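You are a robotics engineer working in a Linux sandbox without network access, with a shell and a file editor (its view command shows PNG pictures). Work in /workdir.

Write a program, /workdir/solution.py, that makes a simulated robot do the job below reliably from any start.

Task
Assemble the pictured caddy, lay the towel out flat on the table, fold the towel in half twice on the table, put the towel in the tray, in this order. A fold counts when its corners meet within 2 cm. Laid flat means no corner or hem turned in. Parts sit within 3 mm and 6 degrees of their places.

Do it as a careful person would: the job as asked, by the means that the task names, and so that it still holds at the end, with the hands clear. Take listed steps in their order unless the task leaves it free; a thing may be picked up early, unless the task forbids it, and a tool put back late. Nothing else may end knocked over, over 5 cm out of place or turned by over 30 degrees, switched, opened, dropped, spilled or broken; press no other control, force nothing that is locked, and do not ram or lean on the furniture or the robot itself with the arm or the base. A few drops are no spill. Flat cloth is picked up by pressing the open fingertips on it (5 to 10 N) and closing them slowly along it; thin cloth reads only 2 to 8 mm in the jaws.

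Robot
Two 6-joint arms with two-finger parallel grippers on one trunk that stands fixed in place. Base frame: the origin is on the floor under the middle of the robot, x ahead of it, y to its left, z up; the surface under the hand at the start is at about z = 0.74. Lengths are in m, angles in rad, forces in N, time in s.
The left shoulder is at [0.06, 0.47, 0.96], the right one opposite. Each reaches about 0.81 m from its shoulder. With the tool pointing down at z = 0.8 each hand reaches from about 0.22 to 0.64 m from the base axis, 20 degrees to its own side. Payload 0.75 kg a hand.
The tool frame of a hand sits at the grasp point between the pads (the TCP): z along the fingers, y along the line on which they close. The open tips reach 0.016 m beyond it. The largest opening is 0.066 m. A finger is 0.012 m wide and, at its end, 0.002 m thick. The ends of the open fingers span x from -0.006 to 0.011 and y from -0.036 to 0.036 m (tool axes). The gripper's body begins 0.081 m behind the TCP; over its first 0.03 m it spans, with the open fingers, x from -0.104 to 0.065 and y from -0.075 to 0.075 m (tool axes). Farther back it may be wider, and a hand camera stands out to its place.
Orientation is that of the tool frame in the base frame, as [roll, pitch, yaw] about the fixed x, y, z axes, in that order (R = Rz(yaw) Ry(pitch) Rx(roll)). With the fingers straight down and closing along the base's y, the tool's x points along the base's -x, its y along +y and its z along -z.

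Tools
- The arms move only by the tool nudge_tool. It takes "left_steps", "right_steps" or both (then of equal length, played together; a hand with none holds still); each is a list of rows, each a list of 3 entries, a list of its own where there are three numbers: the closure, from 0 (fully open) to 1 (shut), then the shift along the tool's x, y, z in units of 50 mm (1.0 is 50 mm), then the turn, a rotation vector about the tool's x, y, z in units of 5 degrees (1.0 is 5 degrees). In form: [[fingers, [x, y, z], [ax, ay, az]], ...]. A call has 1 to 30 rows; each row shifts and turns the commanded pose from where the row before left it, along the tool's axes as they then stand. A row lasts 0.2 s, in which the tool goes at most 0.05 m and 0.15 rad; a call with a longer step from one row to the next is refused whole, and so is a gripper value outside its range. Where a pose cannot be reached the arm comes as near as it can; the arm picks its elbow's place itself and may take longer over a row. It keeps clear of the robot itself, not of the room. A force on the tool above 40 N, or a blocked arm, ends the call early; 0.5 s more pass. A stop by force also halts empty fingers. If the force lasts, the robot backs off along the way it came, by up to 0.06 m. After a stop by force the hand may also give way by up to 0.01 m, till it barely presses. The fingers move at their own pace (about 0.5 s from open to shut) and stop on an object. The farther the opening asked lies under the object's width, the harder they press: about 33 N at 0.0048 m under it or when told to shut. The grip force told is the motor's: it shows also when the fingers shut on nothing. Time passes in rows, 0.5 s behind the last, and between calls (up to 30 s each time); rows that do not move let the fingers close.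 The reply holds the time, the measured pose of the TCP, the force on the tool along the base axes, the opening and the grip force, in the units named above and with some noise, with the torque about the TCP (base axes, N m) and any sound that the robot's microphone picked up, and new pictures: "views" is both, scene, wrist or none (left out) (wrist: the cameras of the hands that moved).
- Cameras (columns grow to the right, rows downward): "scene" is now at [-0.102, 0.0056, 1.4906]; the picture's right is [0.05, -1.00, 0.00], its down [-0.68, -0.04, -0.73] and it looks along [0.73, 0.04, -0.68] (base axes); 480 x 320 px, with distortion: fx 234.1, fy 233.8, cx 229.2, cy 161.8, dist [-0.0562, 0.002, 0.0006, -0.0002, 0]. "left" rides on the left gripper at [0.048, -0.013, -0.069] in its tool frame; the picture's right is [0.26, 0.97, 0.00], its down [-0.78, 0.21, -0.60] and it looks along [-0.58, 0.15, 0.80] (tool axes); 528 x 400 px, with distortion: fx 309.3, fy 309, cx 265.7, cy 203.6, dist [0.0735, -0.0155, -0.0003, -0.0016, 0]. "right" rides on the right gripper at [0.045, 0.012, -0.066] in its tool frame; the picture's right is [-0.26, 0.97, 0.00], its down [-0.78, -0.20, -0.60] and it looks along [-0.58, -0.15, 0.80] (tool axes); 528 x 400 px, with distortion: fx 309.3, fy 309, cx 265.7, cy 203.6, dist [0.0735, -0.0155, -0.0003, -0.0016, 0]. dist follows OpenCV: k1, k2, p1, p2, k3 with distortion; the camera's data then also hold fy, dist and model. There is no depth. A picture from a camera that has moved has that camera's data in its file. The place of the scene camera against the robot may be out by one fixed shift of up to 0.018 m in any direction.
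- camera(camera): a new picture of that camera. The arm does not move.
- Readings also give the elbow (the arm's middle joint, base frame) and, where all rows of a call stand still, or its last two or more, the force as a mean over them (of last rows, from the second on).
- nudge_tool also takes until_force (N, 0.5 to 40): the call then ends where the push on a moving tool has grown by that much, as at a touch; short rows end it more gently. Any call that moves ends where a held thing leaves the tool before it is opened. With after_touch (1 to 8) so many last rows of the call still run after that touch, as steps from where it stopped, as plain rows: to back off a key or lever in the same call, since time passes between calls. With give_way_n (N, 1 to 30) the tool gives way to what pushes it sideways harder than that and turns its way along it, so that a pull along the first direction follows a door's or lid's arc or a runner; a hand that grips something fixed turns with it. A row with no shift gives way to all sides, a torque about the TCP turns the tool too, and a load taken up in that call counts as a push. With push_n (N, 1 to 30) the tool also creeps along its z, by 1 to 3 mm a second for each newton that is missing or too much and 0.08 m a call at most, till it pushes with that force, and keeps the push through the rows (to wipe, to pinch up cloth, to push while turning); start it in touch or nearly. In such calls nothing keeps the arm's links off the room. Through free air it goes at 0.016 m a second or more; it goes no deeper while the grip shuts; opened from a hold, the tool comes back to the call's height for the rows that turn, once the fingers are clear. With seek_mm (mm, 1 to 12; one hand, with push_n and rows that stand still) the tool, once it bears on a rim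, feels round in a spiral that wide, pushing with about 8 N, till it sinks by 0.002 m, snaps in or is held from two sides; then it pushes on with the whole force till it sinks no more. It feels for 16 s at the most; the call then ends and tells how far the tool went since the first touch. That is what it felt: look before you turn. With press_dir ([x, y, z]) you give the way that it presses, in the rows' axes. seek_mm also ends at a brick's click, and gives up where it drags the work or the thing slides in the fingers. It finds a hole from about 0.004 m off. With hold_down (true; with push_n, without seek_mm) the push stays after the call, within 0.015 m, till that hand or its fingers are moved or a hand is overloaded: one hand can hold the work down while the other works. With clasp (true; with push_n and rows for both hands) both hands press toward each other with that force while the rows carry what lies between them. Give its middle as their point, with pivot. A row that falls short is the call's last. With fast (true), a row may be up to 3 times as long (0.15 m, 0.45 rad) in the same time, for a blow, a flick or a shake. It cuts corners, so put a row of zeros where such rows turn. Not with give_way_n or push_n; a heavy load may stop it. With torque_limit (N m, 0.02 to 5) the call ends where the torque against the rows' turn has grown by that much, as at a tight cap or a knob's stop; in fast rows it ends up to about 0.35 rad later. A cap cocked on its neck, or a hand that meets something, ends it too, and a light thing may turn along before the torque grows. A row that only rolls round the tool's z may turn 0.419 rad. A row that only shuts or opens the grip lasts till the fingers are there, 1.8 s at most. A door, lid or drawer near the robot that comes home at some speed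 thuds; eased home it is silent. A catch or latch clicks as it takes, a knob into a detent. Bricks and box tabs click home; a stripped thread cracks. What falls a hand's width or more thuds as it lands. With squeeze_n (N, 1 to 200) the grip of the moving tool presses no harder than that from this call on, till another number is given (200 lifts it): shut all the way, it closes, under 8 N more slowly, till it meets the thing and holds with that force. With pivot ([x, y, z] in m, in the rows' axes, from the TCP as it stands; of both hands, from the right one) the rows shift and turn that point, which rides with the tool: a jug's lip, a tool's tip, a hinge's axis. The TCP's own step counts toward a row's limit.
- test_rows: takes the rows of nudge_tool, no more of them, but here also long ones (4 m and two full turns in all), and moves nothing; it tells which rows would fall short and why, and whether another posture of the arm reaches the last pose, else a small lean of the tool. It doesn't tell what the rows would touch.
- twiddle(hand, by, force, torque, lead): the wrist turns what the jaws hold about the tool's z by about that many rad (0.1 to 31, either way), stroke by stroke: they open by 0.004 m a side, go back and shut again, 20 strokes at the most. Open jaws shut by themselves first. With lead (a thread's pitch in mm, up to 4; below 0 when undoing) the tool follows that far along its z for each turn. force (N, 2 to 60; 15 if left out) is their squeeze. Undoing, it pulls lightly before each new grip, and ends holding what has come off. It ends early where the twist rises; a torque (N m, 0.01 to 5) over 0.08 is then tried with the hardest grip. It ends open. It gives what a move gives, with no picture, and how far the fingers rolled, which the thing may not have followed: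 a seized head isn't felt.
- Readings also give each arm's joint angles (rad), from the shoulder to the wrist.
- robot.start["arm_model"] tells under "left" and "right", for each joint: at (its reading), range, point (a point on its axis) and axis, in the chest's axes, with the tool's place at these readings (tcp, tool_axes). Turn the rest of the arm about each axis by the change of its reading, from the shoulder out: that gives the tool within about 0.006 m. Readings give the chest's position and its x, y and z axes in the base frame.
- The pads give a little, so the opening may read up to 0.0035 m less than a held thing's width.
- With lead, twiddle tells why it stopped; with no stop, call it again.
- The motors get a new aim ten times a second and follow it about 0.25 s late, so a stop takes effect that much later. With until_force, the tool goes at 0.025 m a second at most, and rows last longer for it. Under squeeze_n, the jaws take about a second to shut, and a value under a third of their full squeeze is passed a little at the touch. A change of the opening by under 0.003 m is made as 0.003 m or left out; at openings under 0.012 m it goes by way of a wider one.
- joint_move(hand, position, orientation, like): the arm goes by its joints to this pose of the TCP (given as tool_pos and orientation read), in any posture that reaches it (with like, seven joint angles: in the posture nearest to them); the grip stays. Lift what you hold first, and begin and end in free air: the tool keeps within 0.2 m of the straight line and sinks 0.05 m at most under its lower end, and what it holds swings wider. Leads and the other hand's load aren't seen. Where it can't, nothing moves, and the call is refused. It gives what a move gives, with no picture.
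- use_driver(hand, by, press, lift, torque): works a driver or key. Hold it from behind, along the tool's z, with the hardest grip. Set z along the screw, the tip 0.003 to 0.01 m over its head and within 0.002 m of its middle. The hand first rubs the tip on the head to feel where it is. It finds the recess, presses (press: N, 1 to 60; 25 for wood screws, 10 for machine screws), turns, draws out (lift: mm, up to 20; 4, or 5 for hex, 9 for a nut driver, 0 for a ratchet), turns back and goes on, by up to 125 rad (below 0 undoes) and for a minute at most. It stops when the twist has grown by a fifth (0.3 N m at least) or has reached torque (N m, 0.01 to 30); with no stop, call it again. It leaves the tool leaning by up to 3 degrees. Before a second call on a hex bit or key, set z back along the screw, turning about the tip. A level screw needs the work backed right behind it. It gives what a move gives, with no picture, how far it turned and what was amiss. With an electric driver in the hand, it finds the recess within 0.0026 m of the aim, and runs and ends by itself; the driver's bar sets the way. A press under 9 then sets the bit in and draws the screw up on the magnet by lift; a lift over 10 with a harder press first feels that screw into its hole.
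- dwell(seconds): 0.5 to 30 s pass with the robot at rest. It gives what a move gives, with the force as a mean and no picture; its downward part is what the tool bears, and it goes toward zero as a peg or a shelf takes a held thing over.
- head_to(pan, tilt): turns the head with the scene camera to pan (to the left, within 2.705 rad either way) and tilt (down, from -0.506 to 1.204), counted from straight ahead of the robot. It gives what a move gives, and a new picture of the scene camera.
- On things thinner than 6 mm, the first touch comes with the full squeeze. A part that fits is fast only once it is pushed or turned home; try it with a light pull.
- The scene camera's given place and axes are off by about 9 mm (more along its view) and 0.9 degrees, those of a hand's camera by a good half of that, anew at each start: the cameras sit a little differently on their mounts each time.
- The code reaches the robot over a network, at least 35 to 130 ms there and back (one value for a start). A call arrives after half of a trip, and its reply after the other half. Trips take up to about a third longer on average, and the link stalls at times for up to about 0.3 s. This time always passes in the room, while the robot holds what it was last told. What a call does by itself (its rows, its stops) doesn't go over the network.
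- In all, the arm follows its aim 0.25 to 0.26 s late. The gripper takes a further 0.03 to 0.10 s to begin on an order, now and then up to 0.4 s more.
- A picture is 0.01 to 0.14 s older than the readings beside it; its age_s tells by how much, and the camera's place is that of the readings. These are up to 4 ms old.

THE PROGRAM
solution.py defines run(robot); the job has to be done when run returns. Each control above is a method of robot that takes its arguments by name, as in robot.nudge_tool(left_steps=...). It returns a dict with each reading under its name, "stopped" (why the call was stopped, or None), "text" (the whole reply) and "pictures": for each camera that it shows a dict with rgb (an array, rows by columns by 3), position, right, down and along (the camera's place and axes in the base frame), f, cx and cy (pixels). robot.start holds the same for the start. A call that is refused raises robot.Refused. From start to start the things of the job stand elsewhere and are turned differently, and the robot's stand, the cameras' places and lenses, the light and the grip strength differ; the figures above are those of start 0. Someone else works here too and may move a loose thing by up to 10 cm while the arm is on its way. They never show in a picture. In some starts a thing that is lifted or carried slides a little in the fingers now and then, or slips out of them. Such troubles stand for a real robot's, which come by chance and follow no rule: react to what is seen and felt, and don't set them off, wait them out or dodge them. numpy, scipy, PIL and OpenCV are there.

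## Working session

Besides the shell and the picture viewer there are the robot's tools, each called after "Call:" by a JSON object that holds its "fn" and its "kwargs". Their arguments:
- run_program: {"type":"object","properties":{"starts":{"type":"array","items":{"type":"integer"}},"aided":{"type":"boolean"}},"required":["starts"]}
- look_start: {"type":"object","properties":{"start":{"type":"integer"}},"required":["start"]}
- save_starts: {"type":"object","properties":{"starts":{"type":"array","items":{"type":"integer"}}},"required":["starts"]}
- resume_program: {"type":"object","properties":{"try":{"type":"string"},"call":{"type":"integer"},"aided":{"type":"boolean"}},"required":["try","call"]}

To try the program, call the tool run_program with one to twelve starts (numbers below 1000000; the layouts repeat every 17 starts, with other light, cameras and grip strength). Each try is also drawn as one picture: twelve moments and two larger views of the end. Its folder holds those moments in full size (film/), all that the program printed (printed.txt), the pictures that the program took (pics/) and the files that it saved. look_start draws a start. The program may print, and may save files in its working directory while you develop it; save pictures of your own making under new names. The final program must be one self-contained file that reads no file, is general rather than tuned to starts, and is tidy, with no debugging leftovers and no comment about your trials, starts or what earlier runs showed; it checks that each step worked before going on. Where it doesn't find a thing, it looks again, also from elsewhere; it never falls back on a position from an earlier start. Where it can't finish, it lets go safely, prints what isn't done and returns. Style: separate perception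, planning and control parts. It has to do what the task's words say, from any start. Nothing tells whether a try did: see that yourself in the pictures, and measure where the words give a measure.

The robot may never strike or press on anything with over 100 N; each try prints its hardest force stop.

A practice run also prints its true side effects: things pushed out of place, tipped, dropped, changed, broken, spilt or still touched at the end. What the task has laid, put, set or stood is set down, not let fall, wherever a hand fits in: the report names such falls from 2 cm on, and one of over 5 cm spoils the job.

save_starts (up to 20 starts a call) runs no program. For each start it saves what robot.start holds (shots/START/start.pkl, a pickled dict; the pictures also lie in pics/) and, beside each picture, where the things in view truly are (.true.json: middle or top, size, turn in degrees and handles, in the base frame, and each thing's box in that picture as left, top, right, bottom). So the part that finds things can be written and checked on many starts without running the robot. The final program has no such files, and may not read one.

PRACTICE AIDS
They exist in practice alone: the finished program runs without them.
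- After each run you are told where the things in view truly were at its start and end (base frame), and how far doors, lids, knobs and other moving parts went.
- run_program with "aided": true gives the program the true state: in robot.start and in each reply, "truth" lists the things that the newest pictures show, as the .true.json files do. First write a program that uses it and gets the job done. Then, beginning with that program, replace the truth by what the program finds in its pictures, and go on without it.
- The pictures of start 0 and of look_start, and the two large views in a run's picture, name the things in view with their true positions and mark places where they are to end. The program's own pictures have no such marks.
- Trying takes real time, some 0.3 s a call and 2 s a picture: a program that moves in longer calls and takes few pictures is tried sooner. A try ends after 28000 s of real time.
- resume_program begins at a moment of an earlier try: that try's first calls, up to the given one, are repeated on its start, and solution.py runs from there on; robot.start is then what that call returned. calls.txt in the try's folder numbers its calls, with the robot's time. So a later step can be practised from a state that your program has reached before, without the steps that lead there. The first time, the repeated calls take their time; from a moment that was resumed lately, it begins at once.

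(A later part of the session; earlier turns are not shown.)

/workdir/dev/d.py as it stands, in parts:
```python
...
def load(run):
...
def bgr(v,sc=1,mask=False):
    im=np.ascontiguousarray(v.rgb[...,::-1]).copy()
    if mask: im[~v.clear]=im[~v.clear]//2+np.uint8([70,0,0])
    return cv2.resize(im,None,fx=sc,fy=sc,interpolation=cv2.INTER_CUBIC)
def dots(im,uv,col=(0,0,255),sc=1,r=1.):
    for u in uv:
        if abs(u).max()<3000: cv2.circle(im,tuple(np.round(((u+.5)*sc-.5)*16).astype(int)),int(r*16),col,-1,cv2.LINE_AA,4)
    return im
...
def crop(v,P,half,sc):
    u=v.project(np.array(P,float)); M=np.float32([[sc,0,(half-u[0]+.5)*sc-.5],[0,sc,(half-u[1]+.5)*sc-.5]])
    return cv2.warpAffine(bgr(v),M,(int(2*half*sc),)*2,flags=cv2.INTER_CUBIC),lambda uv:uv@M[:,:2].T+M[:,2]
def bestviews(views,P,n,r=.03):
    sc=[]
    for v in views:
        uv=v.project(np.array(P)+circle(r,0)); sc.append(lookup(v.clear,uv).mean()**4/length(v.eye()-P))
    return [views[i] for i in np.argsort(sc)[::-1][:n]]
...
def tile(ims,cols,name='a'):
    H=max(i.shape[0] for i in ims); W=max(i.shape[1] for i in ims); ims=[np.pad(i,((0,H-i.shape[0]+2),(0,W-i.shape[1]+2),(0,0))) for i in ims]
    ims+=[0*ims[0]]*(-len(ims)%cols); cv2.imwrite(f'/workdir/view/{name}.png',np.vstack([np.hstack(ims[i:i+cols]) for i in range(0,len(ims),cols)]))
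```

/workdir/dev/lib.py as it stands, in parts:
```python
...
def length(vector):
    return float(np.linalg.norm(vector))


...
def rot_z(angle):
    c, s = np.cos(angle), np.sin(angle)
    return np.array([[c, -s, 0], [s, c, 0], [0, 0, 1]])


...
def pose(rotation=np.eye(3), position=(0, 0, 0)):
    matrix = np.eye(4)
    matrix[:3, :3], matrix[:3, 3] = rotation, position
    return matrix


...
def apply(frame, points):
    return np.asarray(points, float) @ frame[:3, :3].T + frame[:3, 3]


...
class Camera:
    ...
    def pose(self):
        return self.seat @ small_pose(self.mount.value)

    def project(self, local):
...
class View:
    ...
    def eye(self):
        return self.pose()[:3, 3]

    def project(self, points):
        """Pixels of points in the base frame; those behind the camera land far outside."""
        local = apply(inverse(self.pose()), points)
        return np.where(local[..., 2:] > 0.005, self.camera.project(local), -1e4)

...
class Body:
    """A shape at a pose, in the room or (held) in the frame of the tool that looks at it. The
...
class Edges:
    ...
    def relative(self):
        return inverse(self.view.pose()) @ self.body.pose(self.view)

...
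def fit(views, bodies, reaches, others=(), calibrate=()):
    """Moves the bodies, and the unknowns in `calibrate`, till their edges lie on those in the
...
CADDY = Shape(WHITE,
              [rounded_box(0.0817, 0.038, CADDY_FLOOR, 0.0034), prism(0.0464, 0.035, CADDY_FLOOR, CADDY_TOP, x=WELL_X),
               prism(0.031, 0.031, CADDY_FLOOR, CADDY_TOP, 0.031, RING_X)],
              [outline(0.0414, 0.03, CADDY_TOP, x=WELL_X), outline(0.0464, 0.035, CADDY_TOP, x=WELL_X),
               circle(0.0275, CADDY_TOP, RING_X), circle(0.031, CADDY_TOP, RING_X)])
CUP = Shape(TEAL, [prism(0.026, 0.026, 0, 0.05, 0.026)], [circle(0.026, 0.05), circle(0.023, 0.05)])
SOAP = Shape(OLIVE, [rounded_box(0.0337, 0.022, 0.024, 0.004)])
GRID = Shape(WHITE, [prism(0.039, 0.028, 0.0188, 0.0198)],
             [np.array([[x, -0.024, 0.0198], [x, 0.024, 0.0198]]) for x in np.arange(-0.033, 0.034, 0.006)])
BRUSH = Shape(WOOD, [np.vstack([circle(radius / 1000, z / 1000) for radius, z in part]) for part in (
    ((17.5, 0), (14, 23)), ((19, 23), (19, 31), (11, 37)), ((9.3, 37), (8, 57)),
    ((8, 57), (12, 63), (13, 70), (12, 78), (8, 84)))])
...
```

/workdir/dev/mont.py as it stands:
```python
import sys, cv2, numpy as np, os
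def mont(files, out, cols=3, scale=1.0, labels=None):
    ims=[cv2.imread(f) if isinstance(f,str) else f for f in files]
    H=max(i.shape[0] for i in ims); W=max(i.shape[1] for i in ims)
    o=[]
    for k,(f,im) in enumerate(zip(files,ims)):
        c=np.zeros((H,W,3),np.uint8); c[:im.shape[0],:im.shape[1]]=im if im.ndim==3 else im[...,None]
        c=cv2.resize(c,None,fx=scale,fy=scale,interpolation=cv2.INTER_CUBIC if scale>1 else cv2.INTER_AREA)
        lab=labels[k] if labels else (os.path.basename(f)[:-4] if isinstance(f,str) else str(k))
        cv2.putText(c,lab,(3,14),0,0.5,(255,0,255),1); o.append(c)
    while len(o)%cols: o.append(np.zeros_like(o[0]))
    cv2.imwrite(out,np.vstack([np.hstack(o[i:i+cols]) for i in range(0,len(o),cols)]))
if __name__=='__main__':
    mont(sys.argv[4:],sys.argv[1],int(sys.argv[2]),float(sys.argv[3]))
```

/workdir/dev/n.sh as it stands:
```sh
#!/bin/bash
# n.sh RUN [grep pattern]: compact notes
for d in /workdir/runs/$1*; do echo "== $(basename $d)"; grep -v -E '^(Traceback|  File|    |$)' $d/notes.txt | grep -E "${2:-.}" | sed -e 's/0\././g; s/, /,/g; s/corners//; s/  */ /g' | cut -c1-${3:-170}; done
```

Call:
{"fn": "run_program", "kwargs": {"starts": [0,3,6,9], "aided": true}}

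```text
start 0: the program ran to its end; ended at 214 s after 103 calls; force stops 0; side effects: none; picture: runs/034_start0/film.png
truly, at the start (base frame, m): sink caddy middle [0.32, -0.445, 0.751], turned -92.0 degrees; soap grid middle [0.445, -0.431, 0.758], turned -84.0 degrees; brush cup middle [0.457, -0.567, 0.773], turned 96.0 degrees; olive soap middle [0.575, -0.41, 0.76], turned -93.0 degrees; pot brush middle [0.642, -0.639, 0.756], turned 52.0 degrees; towel middle [0.507, 0.237, 0.761], its own corners [[0.552, 0.225, 0.741], [0.433, 0.115, 0.752], [0.53, 0.194, 0.797], [0.53, 0.418, 0.741]], 25% lying open; table top [0.645, -0.41, 0.74], turned 90.0 degrees; towel tray top [0.474, -0.194, 0.744], turned -96.0 degrees; tray middle [0.474, -0.194, 0.754], turned -96.0 degrees; yellow soap board middle [0.496, -0.469, 0.744], turned -84.0 degrees
truly, at the end (base frame, m): sink caddy middle [0.329, -0.445, 0.751], turned -93.0 degrees; soap grid middle [0.33, -0.41, 0.764], turned -93.0 degrees; olive soap middle [0.575, -0.41, 0.76], turned -93.0 degrees; pot brush middle [0.642, -0.639, 0.756], turned 52.0 degrees; towel middle [0.507, 0.237, 0.761], its own corners [[0.552, 0.225, 0.741], [0.433, 0.115, 0.752], [0.53, 0.194, 0.797], [0.53, 0.418, 0.741]], 25% lying open; table top [0.645, -0.41, 0.74], turned 90.0 degrees; towel tray top [0.474, -0.194, 0.744], turned -96.0 degrees; yellow soap board middle [0.496, -0.469, 0.744], turned -84.0 degrees; tray middle [0.474, -0.194, 0.754], turned -96.0 degrees
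EXC Failure('the soap grid could not be put in its place')

start 3: the program ran to its end; ended at 412 s after 212 calls; force stops 0; side effects: none; picture: runs/034_start3/film.png
truly, at the start (base frame, m): sink caddy middle [0.319, -0.424, 0.751], turned -62.0 degrees; soap grid middle [0.44, -0.306, 0.758], turned 89.0 degrees; brush cup middle [0.454, -0.474, 0.77], turned -71.0 degrees; olive soap middle [0.566, -0.333, 0.76], turned -179.0 degrees; pot brush middle [0.552, -0.405, 0.79], turned 113.0 degrees; towel middle [0.513, 0.357, 0.765], its own corners [[0.578, 0.318, 0.742], [0.455, 0.25, 0.769], [0.497, 0.309, 0.809], [0.583, 0.545, 0.741]], 24% lying open; table top [0.645, -0.31, 0.74], turned 90.0 degrees; towel tray top [0.469, -0.088, 0.744], turned -106.0 degrees; tray middle [0.469, -0.088, 0.754], turned -106.0 degrees; yellow soap board middle [0.505, -0.365, 0.744], turned -90.0 degrees
truly, at the end (base frame, m): sink caddy middle [0.316, -0.425, 0.751], turned -61.0 degrees; soap grid middle [0.3, -0.395, 0.764], turned -60.0 degrees; brush cup middle [0.341, -0.467, 0.779], turned 20.0 degrees; olive soap middle [0.301, -0.4, 0.786], turned 119.0 degrees; pot brush middle [0.344, -0.468, 0.8], turned 106.0 degrees; towel middle [0.513, 0.357, 0.765], its own corners [[0.578, 0.318, 0.742], [0.455, 0.25, 0.769], [0.497, 0.309, 0.809], [0.583, 0.545, 0.741]], 24% lying open; table top [0.645, -0.31, 0.74], turned 90.0 degrees; towel tray top [0.469, -0.088, 0.744], turned -106.0 degrees; yellow soap board middle [0.505, -0.365, 0.744], turned -90.0 degrees
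EXC Failure('the brush could not be put in its place')

start 6: the program ran to its end; ended at 226 s after 108 calls; force stops 0; side effects: none; picture: runs/034_start6/film.png
truly, at the start (base frame, m): sink caddy middle [0.317, -0.466, 0.751], turned -81.0 degrees; soap grid middle [0.451, -0.403, 0.758], turned 10.0 degrees; brush cup middle [0.429, -0.564, 0.773], turned -163.0 degrees; olive soap middle [0.596, -0.431, 0.76], turned -149.0 degrees; pot brush middle [0.595, -0.518, 0.79], turned -54.0 degrees; towel middle [0.482, 0.268, 0.76], its own corners [[0.519, 0.209, 0.76], [0.406, 0.174, 0.741], [0.479, 0.34, 0.772], [0.621, 0.394, 0.741]], 26% lying open; table top [0.645, -0.41, 0.74], turned 90.0 degrees; towel tray top [0.472, -0.21, 0.744], turned -91.0 degrees; tray middle [0.472, -0.21, 0.754], turned -91.0 degrees; yellow soap board middle [0.513, -0.478, 0.744], turned -92.0 degrees
truly, at the end (base frame, m): sink caddy middle [0.315, -0.466, 0.751], turned -81.0 degrees; soap grid middle [0.308, -0.431, 0.764], turned -81.0 degrees; olive soap middle [0.596, -0.431, 0.76], turned -149.0 degrees; pot brush middle [0.595, -0.518, 0.79], turned -54.0 degrees; towel middle [0.482, 0.268, 0.76], its own corners [[0.519, 0.209, 0.76], [0.406, 0.174, 0.741], [0.479, 0.34, 0.772], [0.621, 0.394, 0.741]], 26% lying open; table top [0.645, -0.41, 0.74], turned 90.0 degrees; towel tray top [0.472, -0.21, 0.744], turned -91.0 degrees; yellow soap board middle [0.513, -0.478, 0.744], turned -92.0 degrees; tray middle [0.472, -0.21, 0.754], turned -91.0 degrees
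EXC Failure('the soap grid could not be put in its place')

start 9: the program ran to its end; ended at 187 s after 85 calls; force stops 0; side effects: none; picture: runs/034_start9/film.png
truly, at the start (base frame, m): sink caddy middle [0.329, -0.448, 0.751], turned -96.0 degrees; soap grid middle [0.435, -0.399, 0.758], turned -9.0 degrees; brush cup middle [0.477, -0.501, 0.773], turned -177.0 degrees; olive soap middle [0.591, -0.353, 0.76], turned 151.0 degrees; pot brush middle [0.684, -0.427, 0.756], turned 66.0 degrees; towel middle [0.465, 0.296, 0.76], its own corners [[0.483, 0.225, 0.741], [0.348, 0.272, 0.744], [0.39, 0.323, 0.762], [0.62, 0.426, 0.741]], 27% lying open; table top [0.645, -0.36, 0.74], turned 90.0 degrees; towel tray top [0.454, -0.139, 0.744], turned -78.0 degrees; tray middle [0.454, -0.139, 0.754], turned -78.0 degrees; yellow soap board middle [0.504, -0.422, 0.744], turned -95.0 degrees
truly, at the end (base frame, m): sink caddy middle [0.337, -0.449, 0.751], turned -100.0 degrees; soap grid middle [0.343, -0.415, 0.764], turned 81.0 degrees; brush cup middle [0.477, -0.501, 0.773], turned -177.0 degrees; olive soap middle [0.591, -0.353, 0.76], turned 151.0 degrees; pot brush middle [0.684, -0.427, 0.756], turned 66.0 degrees; towel middle [0.465, 0.296, 0.76], its own corners [[0.483, 0.225, 0.741], [0.348, 0.272, 0.744], [0.39, 0.323, 0.762], [0.62, 0.426, 0.741]], 27% lying open; table top [0.645, -0.36, 0.74], turned 90.0 degrees; towel tray top [0.454, -0.139, 0.744], turned -78.0 degrees; yellow soap board middle [0.504, -0.422, 0.744], turned -95.0 degrees
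EXC Failure('the soap grid could not be put in its place')
```

```bash
cd /workdir/dev && ./n.sh 034 . 200
```

```text
== 034_start0
survey # 11 cadd c.19 [0,1,0] t0/0 y.3 cup c.19 [0,1,-2] t1/0 soap c.27 [1,1,-2] t3/0 y1.0 grid c.18 [0,1,-2] t0/0 y-.3 brus c.09 [232,193,6] t91/96
 track # 12 grid c.22 [1,0,-3] t1/0 y-.4
 picked # 16 w .055 pitch -.0
 load # 18 grid c.27 [0,1,-2] t1/0 y-.1 inhand [-1,0,4] [0,-1,0] cadd c.19 [0,1,0] t0/0 y.3
 load # 19 grid c.22 [1,-1,0] t1/0 y-.7 inhand [1,0,6] [0,-1,0] cadd c.21 [-1,0,-2] t0/0 y.2
 in # 25 [1.7,-.1,3.2] F [-2.6,-1.0,11.0]
 track # 27 grid c.24 [3,1,-3] t6/6 y-.4
SITS # 27 t 63 soap grid False [-3.0,3.2,2.8] TRUE [-1.3,-.3] foot 14 tilt 6 yaw 1
 track # 29 grid c.26 [-2,0,-4] t4/6 y-1.0
 picked # 34 w .055 pitch -.0
 load # 36 grid c.27 [0,0,-2] t1/1 y.8 inhand [1,1,-3] [-1,-1,-2] cadd c.18 [2,-1,-2] t0/0 y-.6
 load # 37 grid c.23 [0,0,-1] t1/2 y-.8 inhand [1,0,-3] [-1,-1,-1] cadd c.20 [-1,0,-3] t0/0 y-.0
 in # 43 [.3,.0,1.3] F [1.5,.2,12.2]
 track # 45 grid c.23 [4,1,-2] t0/0 y.1
SITS # 45 t 105 soap grid False [-1.5,3.3,-.6] TRUE [.7,-.6] foot 14 tilt 0 yaw 0
 track # 46 grid c.23 [4,0,0] t1/0 y.0
 picked # 50 w .055 pitch -.0
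 load # 51 grid c.26 [0,0,-1] t2/1 y.3 inhand [0,1,1] [-1,-2,0] cadd c.20 [-2,-1,-2] t0/0 y.1
 load # 52 grid c.22 [0,0,-2] t1/2 y-.3 inhand [0,1,1] [-2,-3,0] cadd c.20 [-1,0,-2] t0/0 y-.8
 in # 57 [.2,-.6,.3] F [1.6,-.5,3.4]
 track # 59 grid c.25 [3,-1,-1] t1/0 y-.0
SITS # 59 t 131 soap grid False [-1.2,3.2,.2] TRUE [-.3,-.2] foot 14 tilt 0 yaw 0
 track # 60 grid c.23 [3,-1,0] t1/0 y-.0
 picked # 64 w .055 pitch -.0
 load # 65 grid c.23 [0,2,-2] t2/1 y-.8 inhand [-2,0,3] [-1,-1,1] cadd c.19 [-3,-1,-1] t0/0 y.1
 load # 66 grid c.21 [0,6,-1] t2/1 y-.2 inhand [-6,0,2] [-2,-2,0] cadd c.18 [-1,1,-2] t0/0 y-.8
 in # 73 [1.2,.1,3.2] F [-1.2,1.2,8.7]
 track # 75 grid c.27 [2,2,-7] t2/6 y.1
SITS # 75 t 160 soap grid False [1.8,3.6,-1.1] TRUE [5.6,1.0] foot 14 tilt 6 yaw -1
 track # 76 grid c.26 [2,2,-6] t3/6 y-.1
 picked # 79 w .055 pitch -.0
 load # 80 grid c.26 [0,1,-2] t3/4 y-.5 inhand [0,0,-4] [0,3,0] cadd c.18 [-1,-1,-2] t0/0 y-.5
 load # 81 grid c.20 [0,6,-1] t0/1 y-.8 inhand [-5,0,-5] [0,2,-1] cadd c.20 [0,1,-2] t0/0 y-1.1
 in # 88 [1.6,-.2,3.0] F [-5.2,-2.1,13.1]
 track # 90 grid c.26 [3,2,-4] t3/6 y-.1
SITS # 90 t 189 soap grid False [2.6,3.5,.3] TRUE [5.6,1.0] foot 14 tilt 6 yaw -1
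 track # 91 grid c.26 [3,2,-4] t4/6 y-.5
 picked # 95 w .055 pitch -.0
 load # 96 grid c.28 [0,0,-2] t2/3 y.4 inhand [1,1,-2] [0,2,-1] cadd c.18 [-2,0,-1] t0/0 y.3
 load # 97 grid c.25 [0,0,-1] t0/1 y-.1 inhand [1,0,-2] [0,2,0] cadd c.19 [-1,1,-2] t0/0 y-.5
 in # 101 [-.5,-.9,-.2] F [.3,-.2,2.4]
 track # 103 grid c.25 [3,-2,1] t1/0 y-.7
SITS # 103 t 214 soap grid False [.7,2.3,2.1] TRUE [-.3,-.8] foot 14 tilt 0 yaw 0
<run_path>.Failure: the soap grid could not be put in its place
wall 218 cpu 10
== 034_start3
survey # 11 cadd c.20 [2,-2,0] t0/0 y.6 cup c.20 [2,-2,-2] t14/14 soap c.23 [2,0,-3] t2/0 y.3 grid c.19 [3,0,-3] t0/0 y.6 brus c.18 [2,-1,-1] t1/0
 track # 12 grid c.25 [0,-1,-2] t1/0 y.5
 picked # 18 w .0549 pitch -.0
 load # 19 grid c.25 [3,-1,0] t0/0 y1.0 inhand [-1,1,0] [0,0,0] cadd c.20 [2,-2,0] t0/0 y.6
 load # 20 grid c.23 [2,-1,0] t1/1 y.3 inhand [-1,1,0] [0,-1,0] cadd c.24 [2,-1,0] t0/0 y.5
 in # 27 [1.2,-.4,2.3] F [-3.4,-3.6,14.2]
 track # 29 grid c.24 [-5,4,3] t6/6 y-.2
SITS # 29 t 64 soap grid False [-5.7,-2.5,5.0] TRUE [.3,1.3] foot 14 tilt 6 yaw 0
 track # 30 grid c.22 [-5,3,2] t7/6 y-1.0
 picked # 34 w .0553 pitch -.0
 load # 35 grid c.26 [2,0,1] t2/1 y.8 inhand [-6,1,1] [-2,0,-2] cadd c.23 [3,0,1] t0/0 y-.3
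 load # 36 grid c.24 [2,-1,0] t1/1 y1.1 inhand [-7,1,2] [-1,-1,-2] cadd c.24 [3,-2,-1] t0/0 y-.1
 in # 43 [.4,-.1,3.0] F [.0,-.5,15.9]
 track # 45 grid c.23 [-4,2,0] t5/6 y-.0
SITS # 45 t 93 soap grid False [-4.9,-2.7,2.1] TRUE [-.2,1.0] foot 14 tilt 6 yaw -1
 track # 46 grid c.23 [-4,2,1] t6/6 y-.2
 picked # 50 w .0553 pitch -.0
 load # 51 grid c.23 [0,4,0] t2/2 y1.3 inhand [-2,0,0] [-2,1,-2] cadd c.22 [4,0,1] t0/0 y-.9
 load # 52 grid c.24 [2,-1,0] t1/1 y.6 inhand [-8,1,1] [-1,0,-2] cadd c.26 [3,-1,0] t0/0 y.9
 in # 58 [.5,-.5,-.9] F [-1.0,.1,-1.0]
 track # 60 grid c.23 [-1,-2,1] t1/0 y-.1
SITS # 60 t 119 soap grid False [-1.4,-3.6,.5] TRUE [.2,.3] foot 14 tilt 0 yaw 0
 track # 61 grid c.23 [-2,-2,3] t1/0 y-.3
 picked # 66 w .0563 pitch -.0
 load # 67 grid c.23 [1,-2,0] t6/8 y2.4 inhand [-2,0,-2] [6,0,-1] cadd c.21 [3,-1,0] t0/0 y.4
 load # 68 grid c.20 [0,-2,0] t1/2 y2.6 inhand [-2,0,-2] [6,0,-1] cadd c.25 [3,-1,-1] t0/0 y.8
 in # 75 [-.8,-.1,2.2] F [-5.2,-2.3,18.1]
 track # 77 grid c.21 [2,-1,1] t2/0 y.0
SITS # 77 t 149 soap grid True [1.1,.7,-1.8] TRUE [.7,1.1] foot 14 tilt 0 yaw 0
 track # 78 cup c.18 [2,-1,-1] t14/14
 picked # 83 w .0504 pitch .0
 load # 84 cup c.27 [1,-1,1] t1/0 inhand [1,1,0] [0,0,-1] cadd c.21 [2,0,2] t0/0 y.0
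 load # 85 cup c.26 [1,0,0] t0/0 inhand [1,1,1] [0,0,-1] cadd c.21 [2,-1,2] t0/0 y-.0
 in # 92 [-1.1,.0,-1.2] F [.8,.6,-2.4]
 track # 94 cup c.17 [1,-1,1] t0/0
SITS # 94 t 182 cup True [.5,-.9,-.3] TRUE [.2,-.2] foot 14 tilt 0
 track # 95 soap c.26 [0,0,-2] t2/0 y.3
 picked # 99 w .043 pitch -.0
 load # 100 soap c.33 [2,-1,2] t1/2 y.7 inhand [0,1,0] [-1,-1,0] cadd c.20 [2,-1,1] t0/0 y.7
 load # 101 soap c.29 [1,0,1] t1/0 y1.0 inhand [0,1,0] [-2,-1,0] cadd c.09 [4,-3,1] t0/0 y.8
 in # 106 [-.4,-.4,-1.0] F [1.1,.2,-4.0]
 track # 108 soap c.26 [3,-1,1] t1/0 y.8
SITS # 108 t 211 soap False [3.5,-.1,-1.3] TRUE [3.3,-.9] foot 34 tilt 0 yaw 0
 track # 109 soap c.27 [3,-1,1] t2/0 y.6
 picked # 115 w .043 pitch -.0
 load # 116 soap c.32 [2,-1,2] t1/1 y.3 inhand [0,1,3] [0,1,0] cadd c.23 [2,-1,1] t0/0 y1.1
 load # 117 soap c.30 [2,0,0] t0/0 y.6 inhand [0,1,3] [0,1,0] cadd c.10 [5,-5,2] t0/0 y.7
 in # 123 [-1.0,-.7,-1.6] F [-.1,1.2,-1.4]
 track # 125 soap c.26 [2,-1,1] t1/0 y.7
SITS # 125 t 240 soap True [.8,-.5,-2.1] TRUE [5.6,-1.0] foot 34 tilt 0 yaw 0
 track # 126 brus c.15 [1,-1,-3] t1/0
 picked # 132 w .0238 pitch .0
 load # 133 brus c.13 [2,-1,6] t5/1 inhand [4,1,-3] [0,-5,0] cadd c.20 [4,-5,2] t0/0 y1.1
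 load # 134 brus c.14 [2,-1,4] t3/6 inhand [4,1,-1] [0,-2,0] cadd c.10 [2,-1,1] t0/0 y.9
 in # 141 [3.0,.1,2.5] F [2.6,.2,1.1]
 track # 143 brus c.13 [3,-1,5] t5/0
SITS # 143 t 276 brush False [2.5,4.3,4.0] TRUE [2.1,3.3] foot 18 tilt 0
 track # 144 brus c.09 [3,-1,5] t6/0
 picked # 148 w .0241 pitch .0
 load # 149 brus c.14 [3,-3,6] t1/6 inhand [2,1,1] [1,0,1] cadd c.11 [2,-2,1] t0/0 y.9
 load # 150 brus c.16 [1,-1,3] t5/7 inhand [1,1,3] [0,4,1] cadd c.11 [2,-2,1] t0/0 y.9
 in # 157 [2.5,.0,1.9] F [-.4,.0,6.7]
 track # 159 brus c.10 [2,-1,3] t3/0
SITS # 159 t 306 brush False [2.5,2.3,2.3] TRUE [2.5,1.9] foot 18 tilt 0
 track # 160 brus c.08 [2,-1,4] t4/0
 picked # 164 w .0241 pitch .0
 load # 165 brus c.13 [3,-2,6] t2/4 inhand [1,1,-1] [1,-2,1] cadd c.15 [1,-1,1] t0/0 y1.2
 load # 166 brus c.17 [2,-2,3] t4/6 inhand [0,1,1] [-1,2,1] cadd c.10 [0,3,1] t0/0 y1.0
 in # 173 [2.1,-.1,1.2] F [-1.4,-.5,6.7]
 track # 175 brus c.11 [3,-1,4] t5/0
SITS # 175 t 336 brush False [-1.8,3.1,3.5] TRUE [-2.0,2.1] foot 18 tilt 0
 track # 176 brus c.10 [3,0,5] t7/0
 picked # 180 w .0241 pitch .0
 load # 181 brus c.15 [3,-2,6] t2/7 inhand [3,1,0] [2,0,-2] cadd c.14 [2,-1,1] t0/0 y.9
 load # 182 brus c.17 [2,-1,3] t5/7 inhand [2,1,2] [1,6,-3] cadd c.11 [2,-1,0] t0/0 y.9
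 in # 189 [4.9,-1.0,2.5] F [-.6,-1.7,8.8]
 track # 191 brus c.09 [4,-1,3] t5/0
SITS # 191 t 367 brush False [4.3,5.4,2.7] TRUE [3.5,3.6] foot 18 tilt 0
RETRY # 192 the brush is not where it was seen <- assemble move pick_up track
survey # 202 cadd c.11 [2,-2,0] t0/0 y.8 grid c.00 [2,-3,-1] t2/0 y-.2 cup c.00 [0,-3,0] t0/0 soap c.00 [0,2,-2] t1/0 y.4 brus c.02 [10,-18,-31] t103/0
RETRY # 202 the brush or the caddy was not found <- assemble move
survey # 212 cadd c.11 [2,-1,0] t0/0 y.9 grid c.00 [2,-2,-1] t2/0 y-.1 cup c.00 [0,-2,0] t0/0 soap c.00 [-1,3,-2] t1/0 y.5 brus c.01 [1,-34,-49] t97/0
<run_path>.Failure: the brush could not be put in its place
wall 430 cpu 19
== 034_start6
survey # 11 cadd c.20 [1,1,0] t0/0 y-.2 cup c.18 [0,1,1] t1/0 soap c.27 [1,1,0] t0/0 y-.5 grid c.15 [0,1,1] t1/0 y-.9 brus c.21 [1,1,1] t1/0
 track # 12 grid c.22 [1,1,-1] t0/0 y-.6
 picked # 16 w .0552 pitch -.0
 load # 17 grid c.29 [0,0,0] t1/1 y-.2 inhand [1,1,0] [-1,-1,0] cadd c.20 [1,1,0] t0/0 y-.2
 load # 18 grid c.24 [0,-1,1] t1/0 y-.4 inhand [1,1,0] [-2,-1,0] cadd c.20 [-1,0,-1] t0/0 y-.4
 in # 23 [1.0,-.2,.5] F [.2,-1.6,4.8]
 track # 25 grid c.24 [3,0,0] t2/0 y-.2
SITS # 25 t 55 soap grid False [-1.0,3.2,-.1] TRUE [-.7,.5] foot 14 tilt 0 yaw 0
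 track # 27 grid c.25 [-2,-1,-1] t1/0 y-.4
 picked # 31 w .0552 pitch -.0
 load # 33 grid c.28 [1,0,0] t3/2 y.5 inhand [1,1,-2] [-2,-2,-1] cadd c.21 [2,0,0] t0/0 y-.4
 load # 34 grid c.24 [0,0,1] t2/1 y-.0 inhand [1,1,-2] [-3,-2,-1] cadd c.19 [0,0,-1] t0/0 y.3
 in # 41 [.7,-.4,.7] F [-2.9,-1.8,9.1]
 track # 43 grid c.25 [3,1,1] t2/0 y.3
SITS # 43 t 95 soap grid False [-.8,2.7,.1] TRUE [.2,-.6] foot 14 tilt 0 yaw 0
 track # 44 grid c.25 [4,0,3] t1/0 y.0
 picked # 50 w .0552 pitch -.0
 load # 51 grid c.29 [0,0,1] t0/2 y.4 inhand [-1,1,2] [0,0,0] cadd c.21 [0,-2,0] t0/0 y.2
 load # 52 grid c.25 [-1,0,1] t1/2 y-.1 inhand [-1,1,2] [1,0,0] cadd c.21 [0,-1,-1] t0/0 y-.5
 in # 56 [.2,-1.0,-.5] F [-2.8,-1.5,5.7]
 track # 58 grid c.24 [4,0,2] t1/0 y.1
SITS # 58 t 121 soap grid False [.3,3.0,.8] TRUE [1.2,-.8] foot 14 tilt 0 yaw 0
 track # 59 grid c.24 [5,0,1] t1/0 y-.2
 picked # 64 w .0552 pitch -.0
 load # 65 grid c.28 [0,0,0] t2/0 y.6 inhand [0,1,0] [-1,-1,0] cadd c.21 [0,-1,0] t0/0 y.6
 load # 66 grid c.23 [0,-1,1] t2/1 y.2 inhand [0,0,-1] [-2,0,0] cadd c.21 [-1,0,0] t0/0 y.2
 in # 73 [2.3,-.2,1.6] F [-3.6,-.6,12.5]
 track # 75 grid c.25 [0,0,1] t6/6 y.3
SITS # 75 t 151 soap grid False [-.5,1.5,4.4] TRUE [-.5,.9] foot 14 tilt 6 yaw 0
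 track # 77 grid c.26 [-3,-1,-1] t6/6 y-1.0
 picked # 81 w .0564 pitch -.0
 load # 83 grid c.27 [0,1,0] t10/11 y.4 inhand [-1,2,0] [7,-7,-2] cadd c.20 [0,-1,-1] t0/0 y.2
 load # 84 grid c.22 [0,6,2] t2/2 y-.3 inhand [-6,2,-2] [9,-7,-1] cadd c.21 [-1,0,-1] t0/0 y.2
 in # 91 [2.3,.7,3.4] F [-1.4,2.5,16.9]
 track # 93 grid c.26 [0,2,-3] t4/6 y.1
SITS # 93 t 191 soap grid False [2.2,1.0,-1.6] TRUE [5.6,1.1] foot 14 tilt 6 yaw 0
 track # 95 grid c.24 [-2,0,0] t6/6 y1.3
 picked # 99 w .0552 pitch .1
 load # 101 grid c.28 [0,0,1] t4/2 y-.2 inhand [0,1,-1] [-1,-4,0] cadd c.20 [2,0,2] t0/0 y-1.1
 load # 102 grid c.23 [0,0,1] t2/1 y-.1 inhand [1,1,-2] [-2,-3,0] cadd c.20 [-1,0,0] t0/0 y-.1
 in # 106 [-.0,-.1,.3] F [-2.6,-2.8,1.1]
 track # 108 grid c.23 [4,1,0] t2/0 y-.4
SITS # 108 t 226 soap grid False [-1.8,2.4,-.6] TRUE [-1.0,-1.4] foot 14 tilt 0 yaw 0
<run_path>.Failure: the soap grid could not be put in its place
wall 231 cpu 10
== 034_start9
survey # 11 cadd c.23 [0,-1,0] t0/0 y-.4 cup c.21 [1,0,0] t1/0 soap c.28 [0,0,-1] t3/0 y1.2 grid c.18 [-1,0,0] t0/0 y-.3 brus c.12 [1,0,-6] t104/96
 track # 12 grid c.24 [0,-1,-1] t0/0 y-.1
 picked # 15 w .0551 pitch -.0
 load # 16 grid c.28 [0,-2,0] t0/0 y.2 inhand [0,1,-1] [0,0,1] cadd c.23 [0,-1,0] t0/0 y-.4
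 load # 17 grid c.25 [-1,-2,0] t0/0 y-.2 inhand [0,1,-1] [1,0,1] cadd c.20 [-1,-1,-1] t0/0 y-.1
 in # 21 [-.5,-.8,-1.1] F [-1.6,-1.2,-2.0]
 track # 23 grid c.24 [4,-3,2] t2/0 y-.4
SITS # 23 t 52 soap grid False [.6,3.8,-.6] TRUE [.5,.4] foot 14 tilt 0 yaw 0
 track # 24 grid c.24 [3,-3,2] t2/0 y.1
 picked # 28 w .0551 pitch -.0
 load # 29 grid c.28 [0,-2,0] t3/3 y.4 inhand [0,1,2] [-2,-2,1] cadd c.22 [-2,-2,2] t0/0 y1.1
 load # 30 grid c.24 [0,-2,1] t1/0 y.3 inhand [0,1,2] [-2,-1,1] cadd c.19 [-1,-2,0] t0/0 y-.8
 in # 34 [-.2,-.3,-.4] F [1.3,.9,1.6]
 track # 36 grid c.23 [3,-3,3] t3/0 y.5
SITS # 36 t 75 soap grid False [.1,2.7,1.4] TRUE [.5,-.2] foot 14 tilt 0 yaw -1
 track # 37 grid c.23 [4,-3,3] t4/0 y-.1
 picked # 43 w .0551 pitch -.0
 load # 44 grid c.28 [-1,-1,0] t3/3 y.1 inhand [0,1,4] [-1,-3,0] cadd c.23 [-4,-3,1] t0/0 y2.0
 load # 45 grid c.24 [0,-1,0] t1/0 y.1 inhand [0,1,4] [-1,-3,0] cadd c.20 [-1,-2,-1] t0/0 y.5
 in # 49 [-.0,-.3,.0] F [-3.9,-1.2,3.1]
 track # 51 grid c.23 [3,-3,2] t3/0 y-1.2
SITS # 51 t 102 soap grid False [4.8,3.2,.5] TRUE [.3,-.4] foot 14 tilt 0 yaw 1
 track # 52 grid c.21 [5,-3,2] t3/0 y-.8
 picked # 58 w .0551 pitch -.0
 load # 59 grid c.27 [-1,-2,0] t3/3 y.0 inhand [0,1,3] [1,-3,1] cadd c.20 [-3,3,1] t0/0 y1.5
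 load # 60 grid c.24 [0,-1,0] t0/0 y.5 inhand [0,1,3] [2,-3,1] cadd c.22 [-1,-2,-1] t0/0 y.5
 in # 63 [1.1,.1,-.0] F [-.1,-.4,2.2]
 track # 65 grid c.23 [4,-3,2] t3/0 y-1.1
SITS # 65 t 127 soap grid False [-1.3,4.9,-1.6] TRUE [.2,.0] foot 14 tilt 0 yaw 1
RETRY # 65 the soap grid is out of reach <- assemble move stopover
survey # 75 cadd c.19 [0,-2,0] t0/0 y.3 cup c.20 [0,0,0] t1/0 soap c.27 [0,0,-1] t1/0 y.5 grid c.06 [347,296,-4] t9/0 y11.3 brus c.11 [2,-1,-5] t103/96
RETRY # 75 the soap grid or the caddy was not found <- assemble move
survey # 85 cadd c.17 [0,-1,0] t0/0 y.1 cup c.21 [0,0,0] t0/0 soap c.27 [1,0,-1] t0/0 y.6 grid c.04 [353,263,0] t9/0 y15.7 brus c.12 [2,0,-6] t104/96
<run_path>.Failure: the soap grid could not be put in its place
wall 210 cpu 36
```

```bash
cd /workdir/dev && cat > t32.py <<'EOF'
from d import *
# t32 run:call ... : hand pictures cropped round the caddy
ims=[]
for a in sys.argv[1:]:
    run,calls=a.split(':'); rig,V,T=load(run)
    for c in calls.split(','):
        v=min(V['right'],key=lambda v:abs(v.call-int(c)))
        ims.append(bgr(v)[:300,40:500])
tile(ims,3)
EOF
python3 t32.py 034_start6:12,17,18,25,75,77 034_start3:84,85,94,100,101,108
```

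```text
(no output)
```

View /workdir/view/a.png

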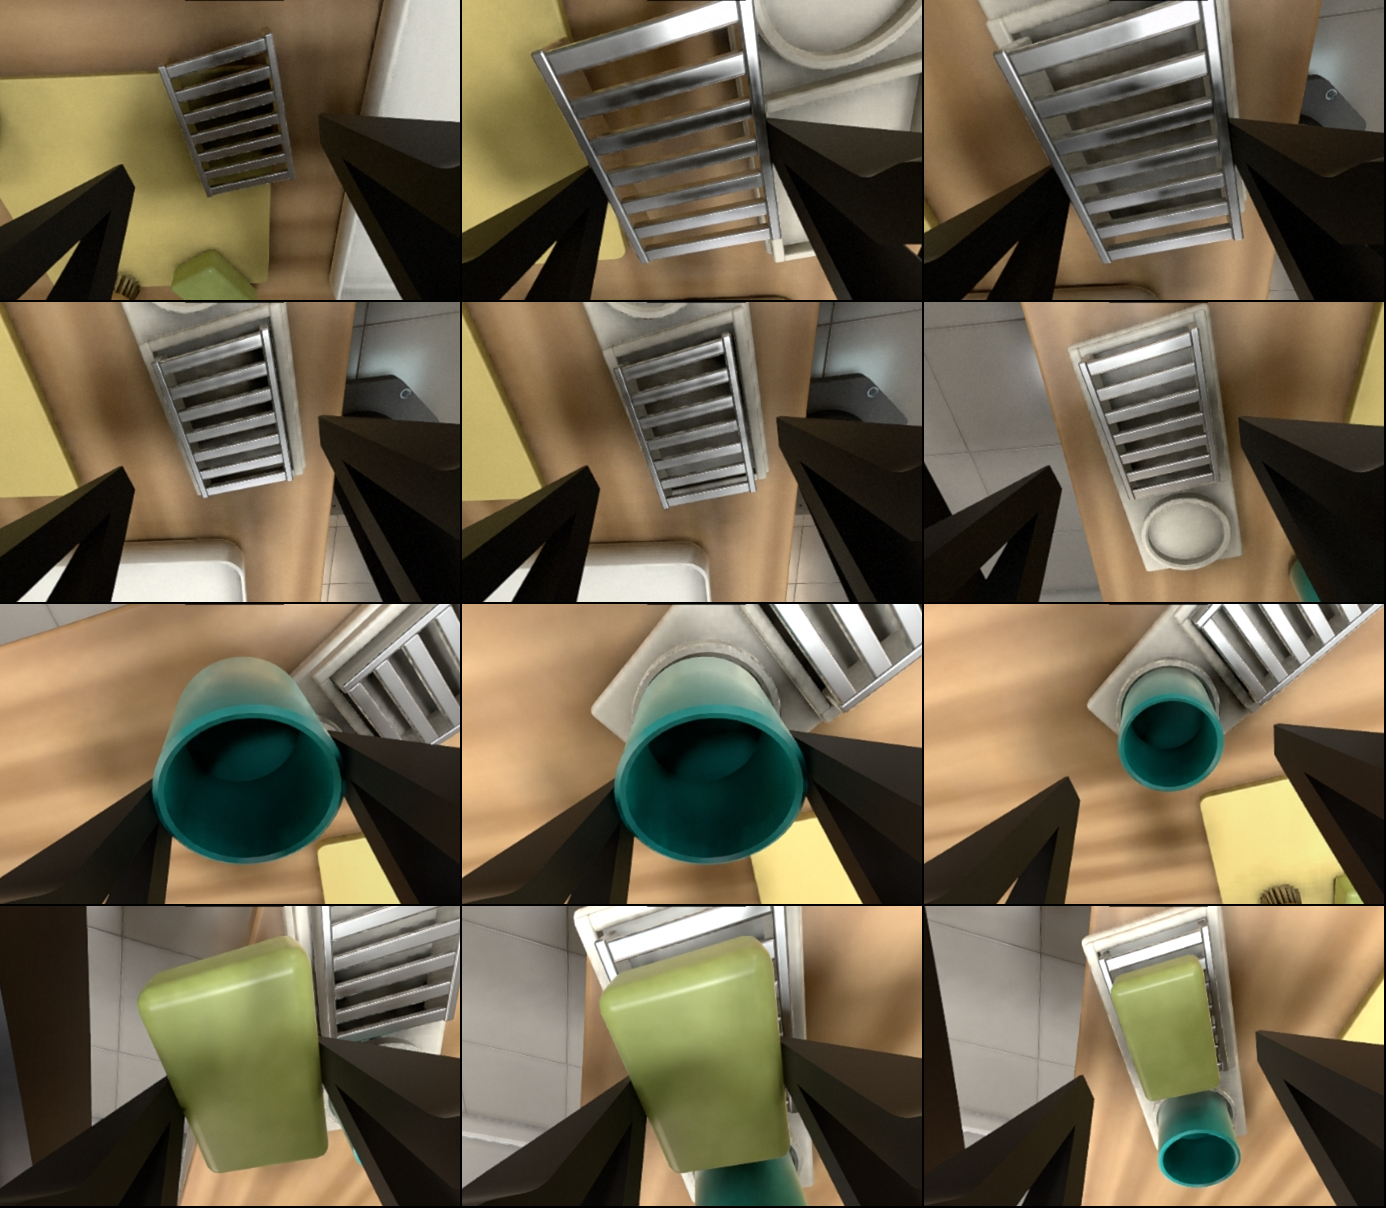

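```bash
cd /workdir/dev && cat > t33.py <<'EOF'
from d import *
# t33 half scale run:part:call,call ... : overlay of the refitted shape
SH=dict(grid=(GRID,'soap grid'),cup=(CUP,'brush cup'),soap=(SOAP,'olive soap'),brush=(BRUSH,'pot brush'),caddy=(CADDY,'sink caddy'))
ims=[]; half,sc=int(sys.argv[1]),float(sys.argv[2])
for a in sys.argv[3:]:
    run,p,calls=a.split(':'); rig,V,T=load(run); sh,name=SH[p]
    for c in calls.split(','):
        v=min(V['right'],key=lambda v:abs(v.call-int(c))); t=v.truth[name]
        b=Body(sh,pose(rot_z(np.radians(t['yaw'])),apply(rig.w.toMine,np.array(t['centre'])-[0,0,t['size'][2]/2])),(1e-5,1e-5,.01,.002,.002,1e-5))
        o=b.pose(); m=fit([v],[b],[3,2,2]); print(a,c,np.round((b.pose()-o)[:3,3]*1000,1),round(b.support,2))
        im,f=crop(v,b.middle,half,sc)
        for e in m: dots(im,f(v.camera.project(apply(e.relative(),e.points))),(0,0,255),1,1.2)
        ims.append(im)
tile(ims,3)
EOF
python3 t33.py 110 2.1 034_start6:grid:12,25,17 034_start3:grid:12,60,19 034_start3:brush:126,143,133
```

```text
034_start6:grid:12,25,17 12 [ 1.   0.7 -0. ] 0.93
034_start6:grid:12,25,17 25 [0.3 0.3 0. ] 0.87
034_start6:grid:12,25,17 17 [0.3 0.2 0. ] 0.64
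034_start3:grid:12,60,19 12 [ 0.7 -1.7 -0. ] 0.85
034_start3:grid:12,60,19 60 [-0.5 -2.4  0. ] 0.79
034_start3:grid:12,60,19 19 [-0.3 -1.  -0. ] 0.33
034_start3:brush:126,143,133 126 [ 0.7 -0.4  0. ] 0.66
034_start3:brush:126,143,133 143 [ 0.5 -0.1  0. ] 0.4
034_start3:brush:126,143,133 133 [-0.  -0.4 -0. ] 0.17
```

View /workdir/view/a.png

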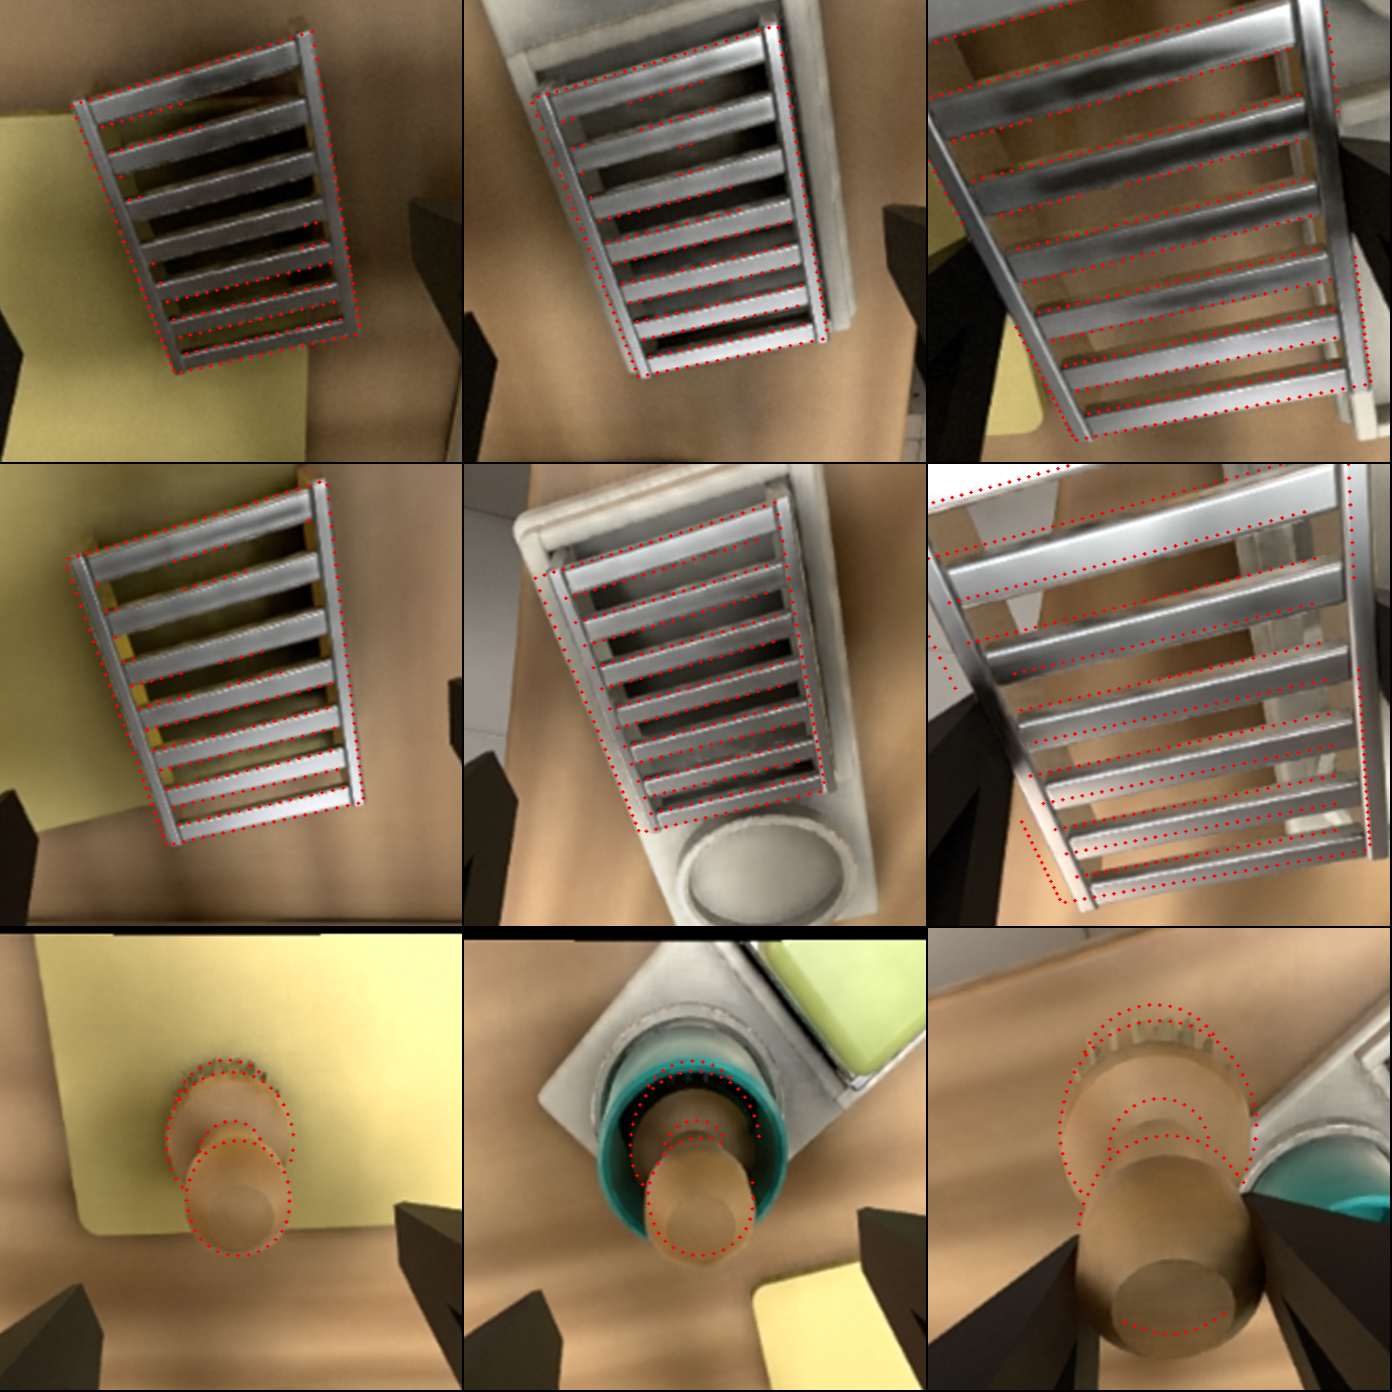

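```bash
cd /workdir/dev && cat > t34.py <<'EOF'
from d import *
ims=[]
for s in sys.argv[1:]:
    rig,V,T=load(f'033_start{s}'); P=pickle.load(open(f'cache/parts{s}.pkl','rb')); b=Body(BRUSH,P[5],Body.FREE)
    vs=bestviews(V['right'][2:],b.middle,5,.045); m=fit(vs,[b],[4,3,2,2]); t=T['pot brush']
    print(s,round(b.support,2),np.round((b.middle-apply(rig.w.toMine,t['centre']))*1000,1),round(np.degrees(np.arccos(b.pose()[2,2])),1),t['tilt'])
    for v in vs[:3]:
        d=length(v.eye()-b.middle); half=int(.055*309/d); im,f=crop(v,b.middle,half,230/half)
        for e in m:
            if e.view is v: dots(im,f(v.camera.project(apply(e.relative(),e.points))),(0,0,255),1,1.2)
        ims.append(im)
tile(ims,3)
EOF
python3 t34.py 0 4 2
```

```text
0 0.64 [ 2.   0.7 -2.2] 91.7 96
4 0.7 [-1.5 -0.7 -0. ] 95.5 96
2 0.77 [ 1.3  0.8 -1.9] 62.4 63
```

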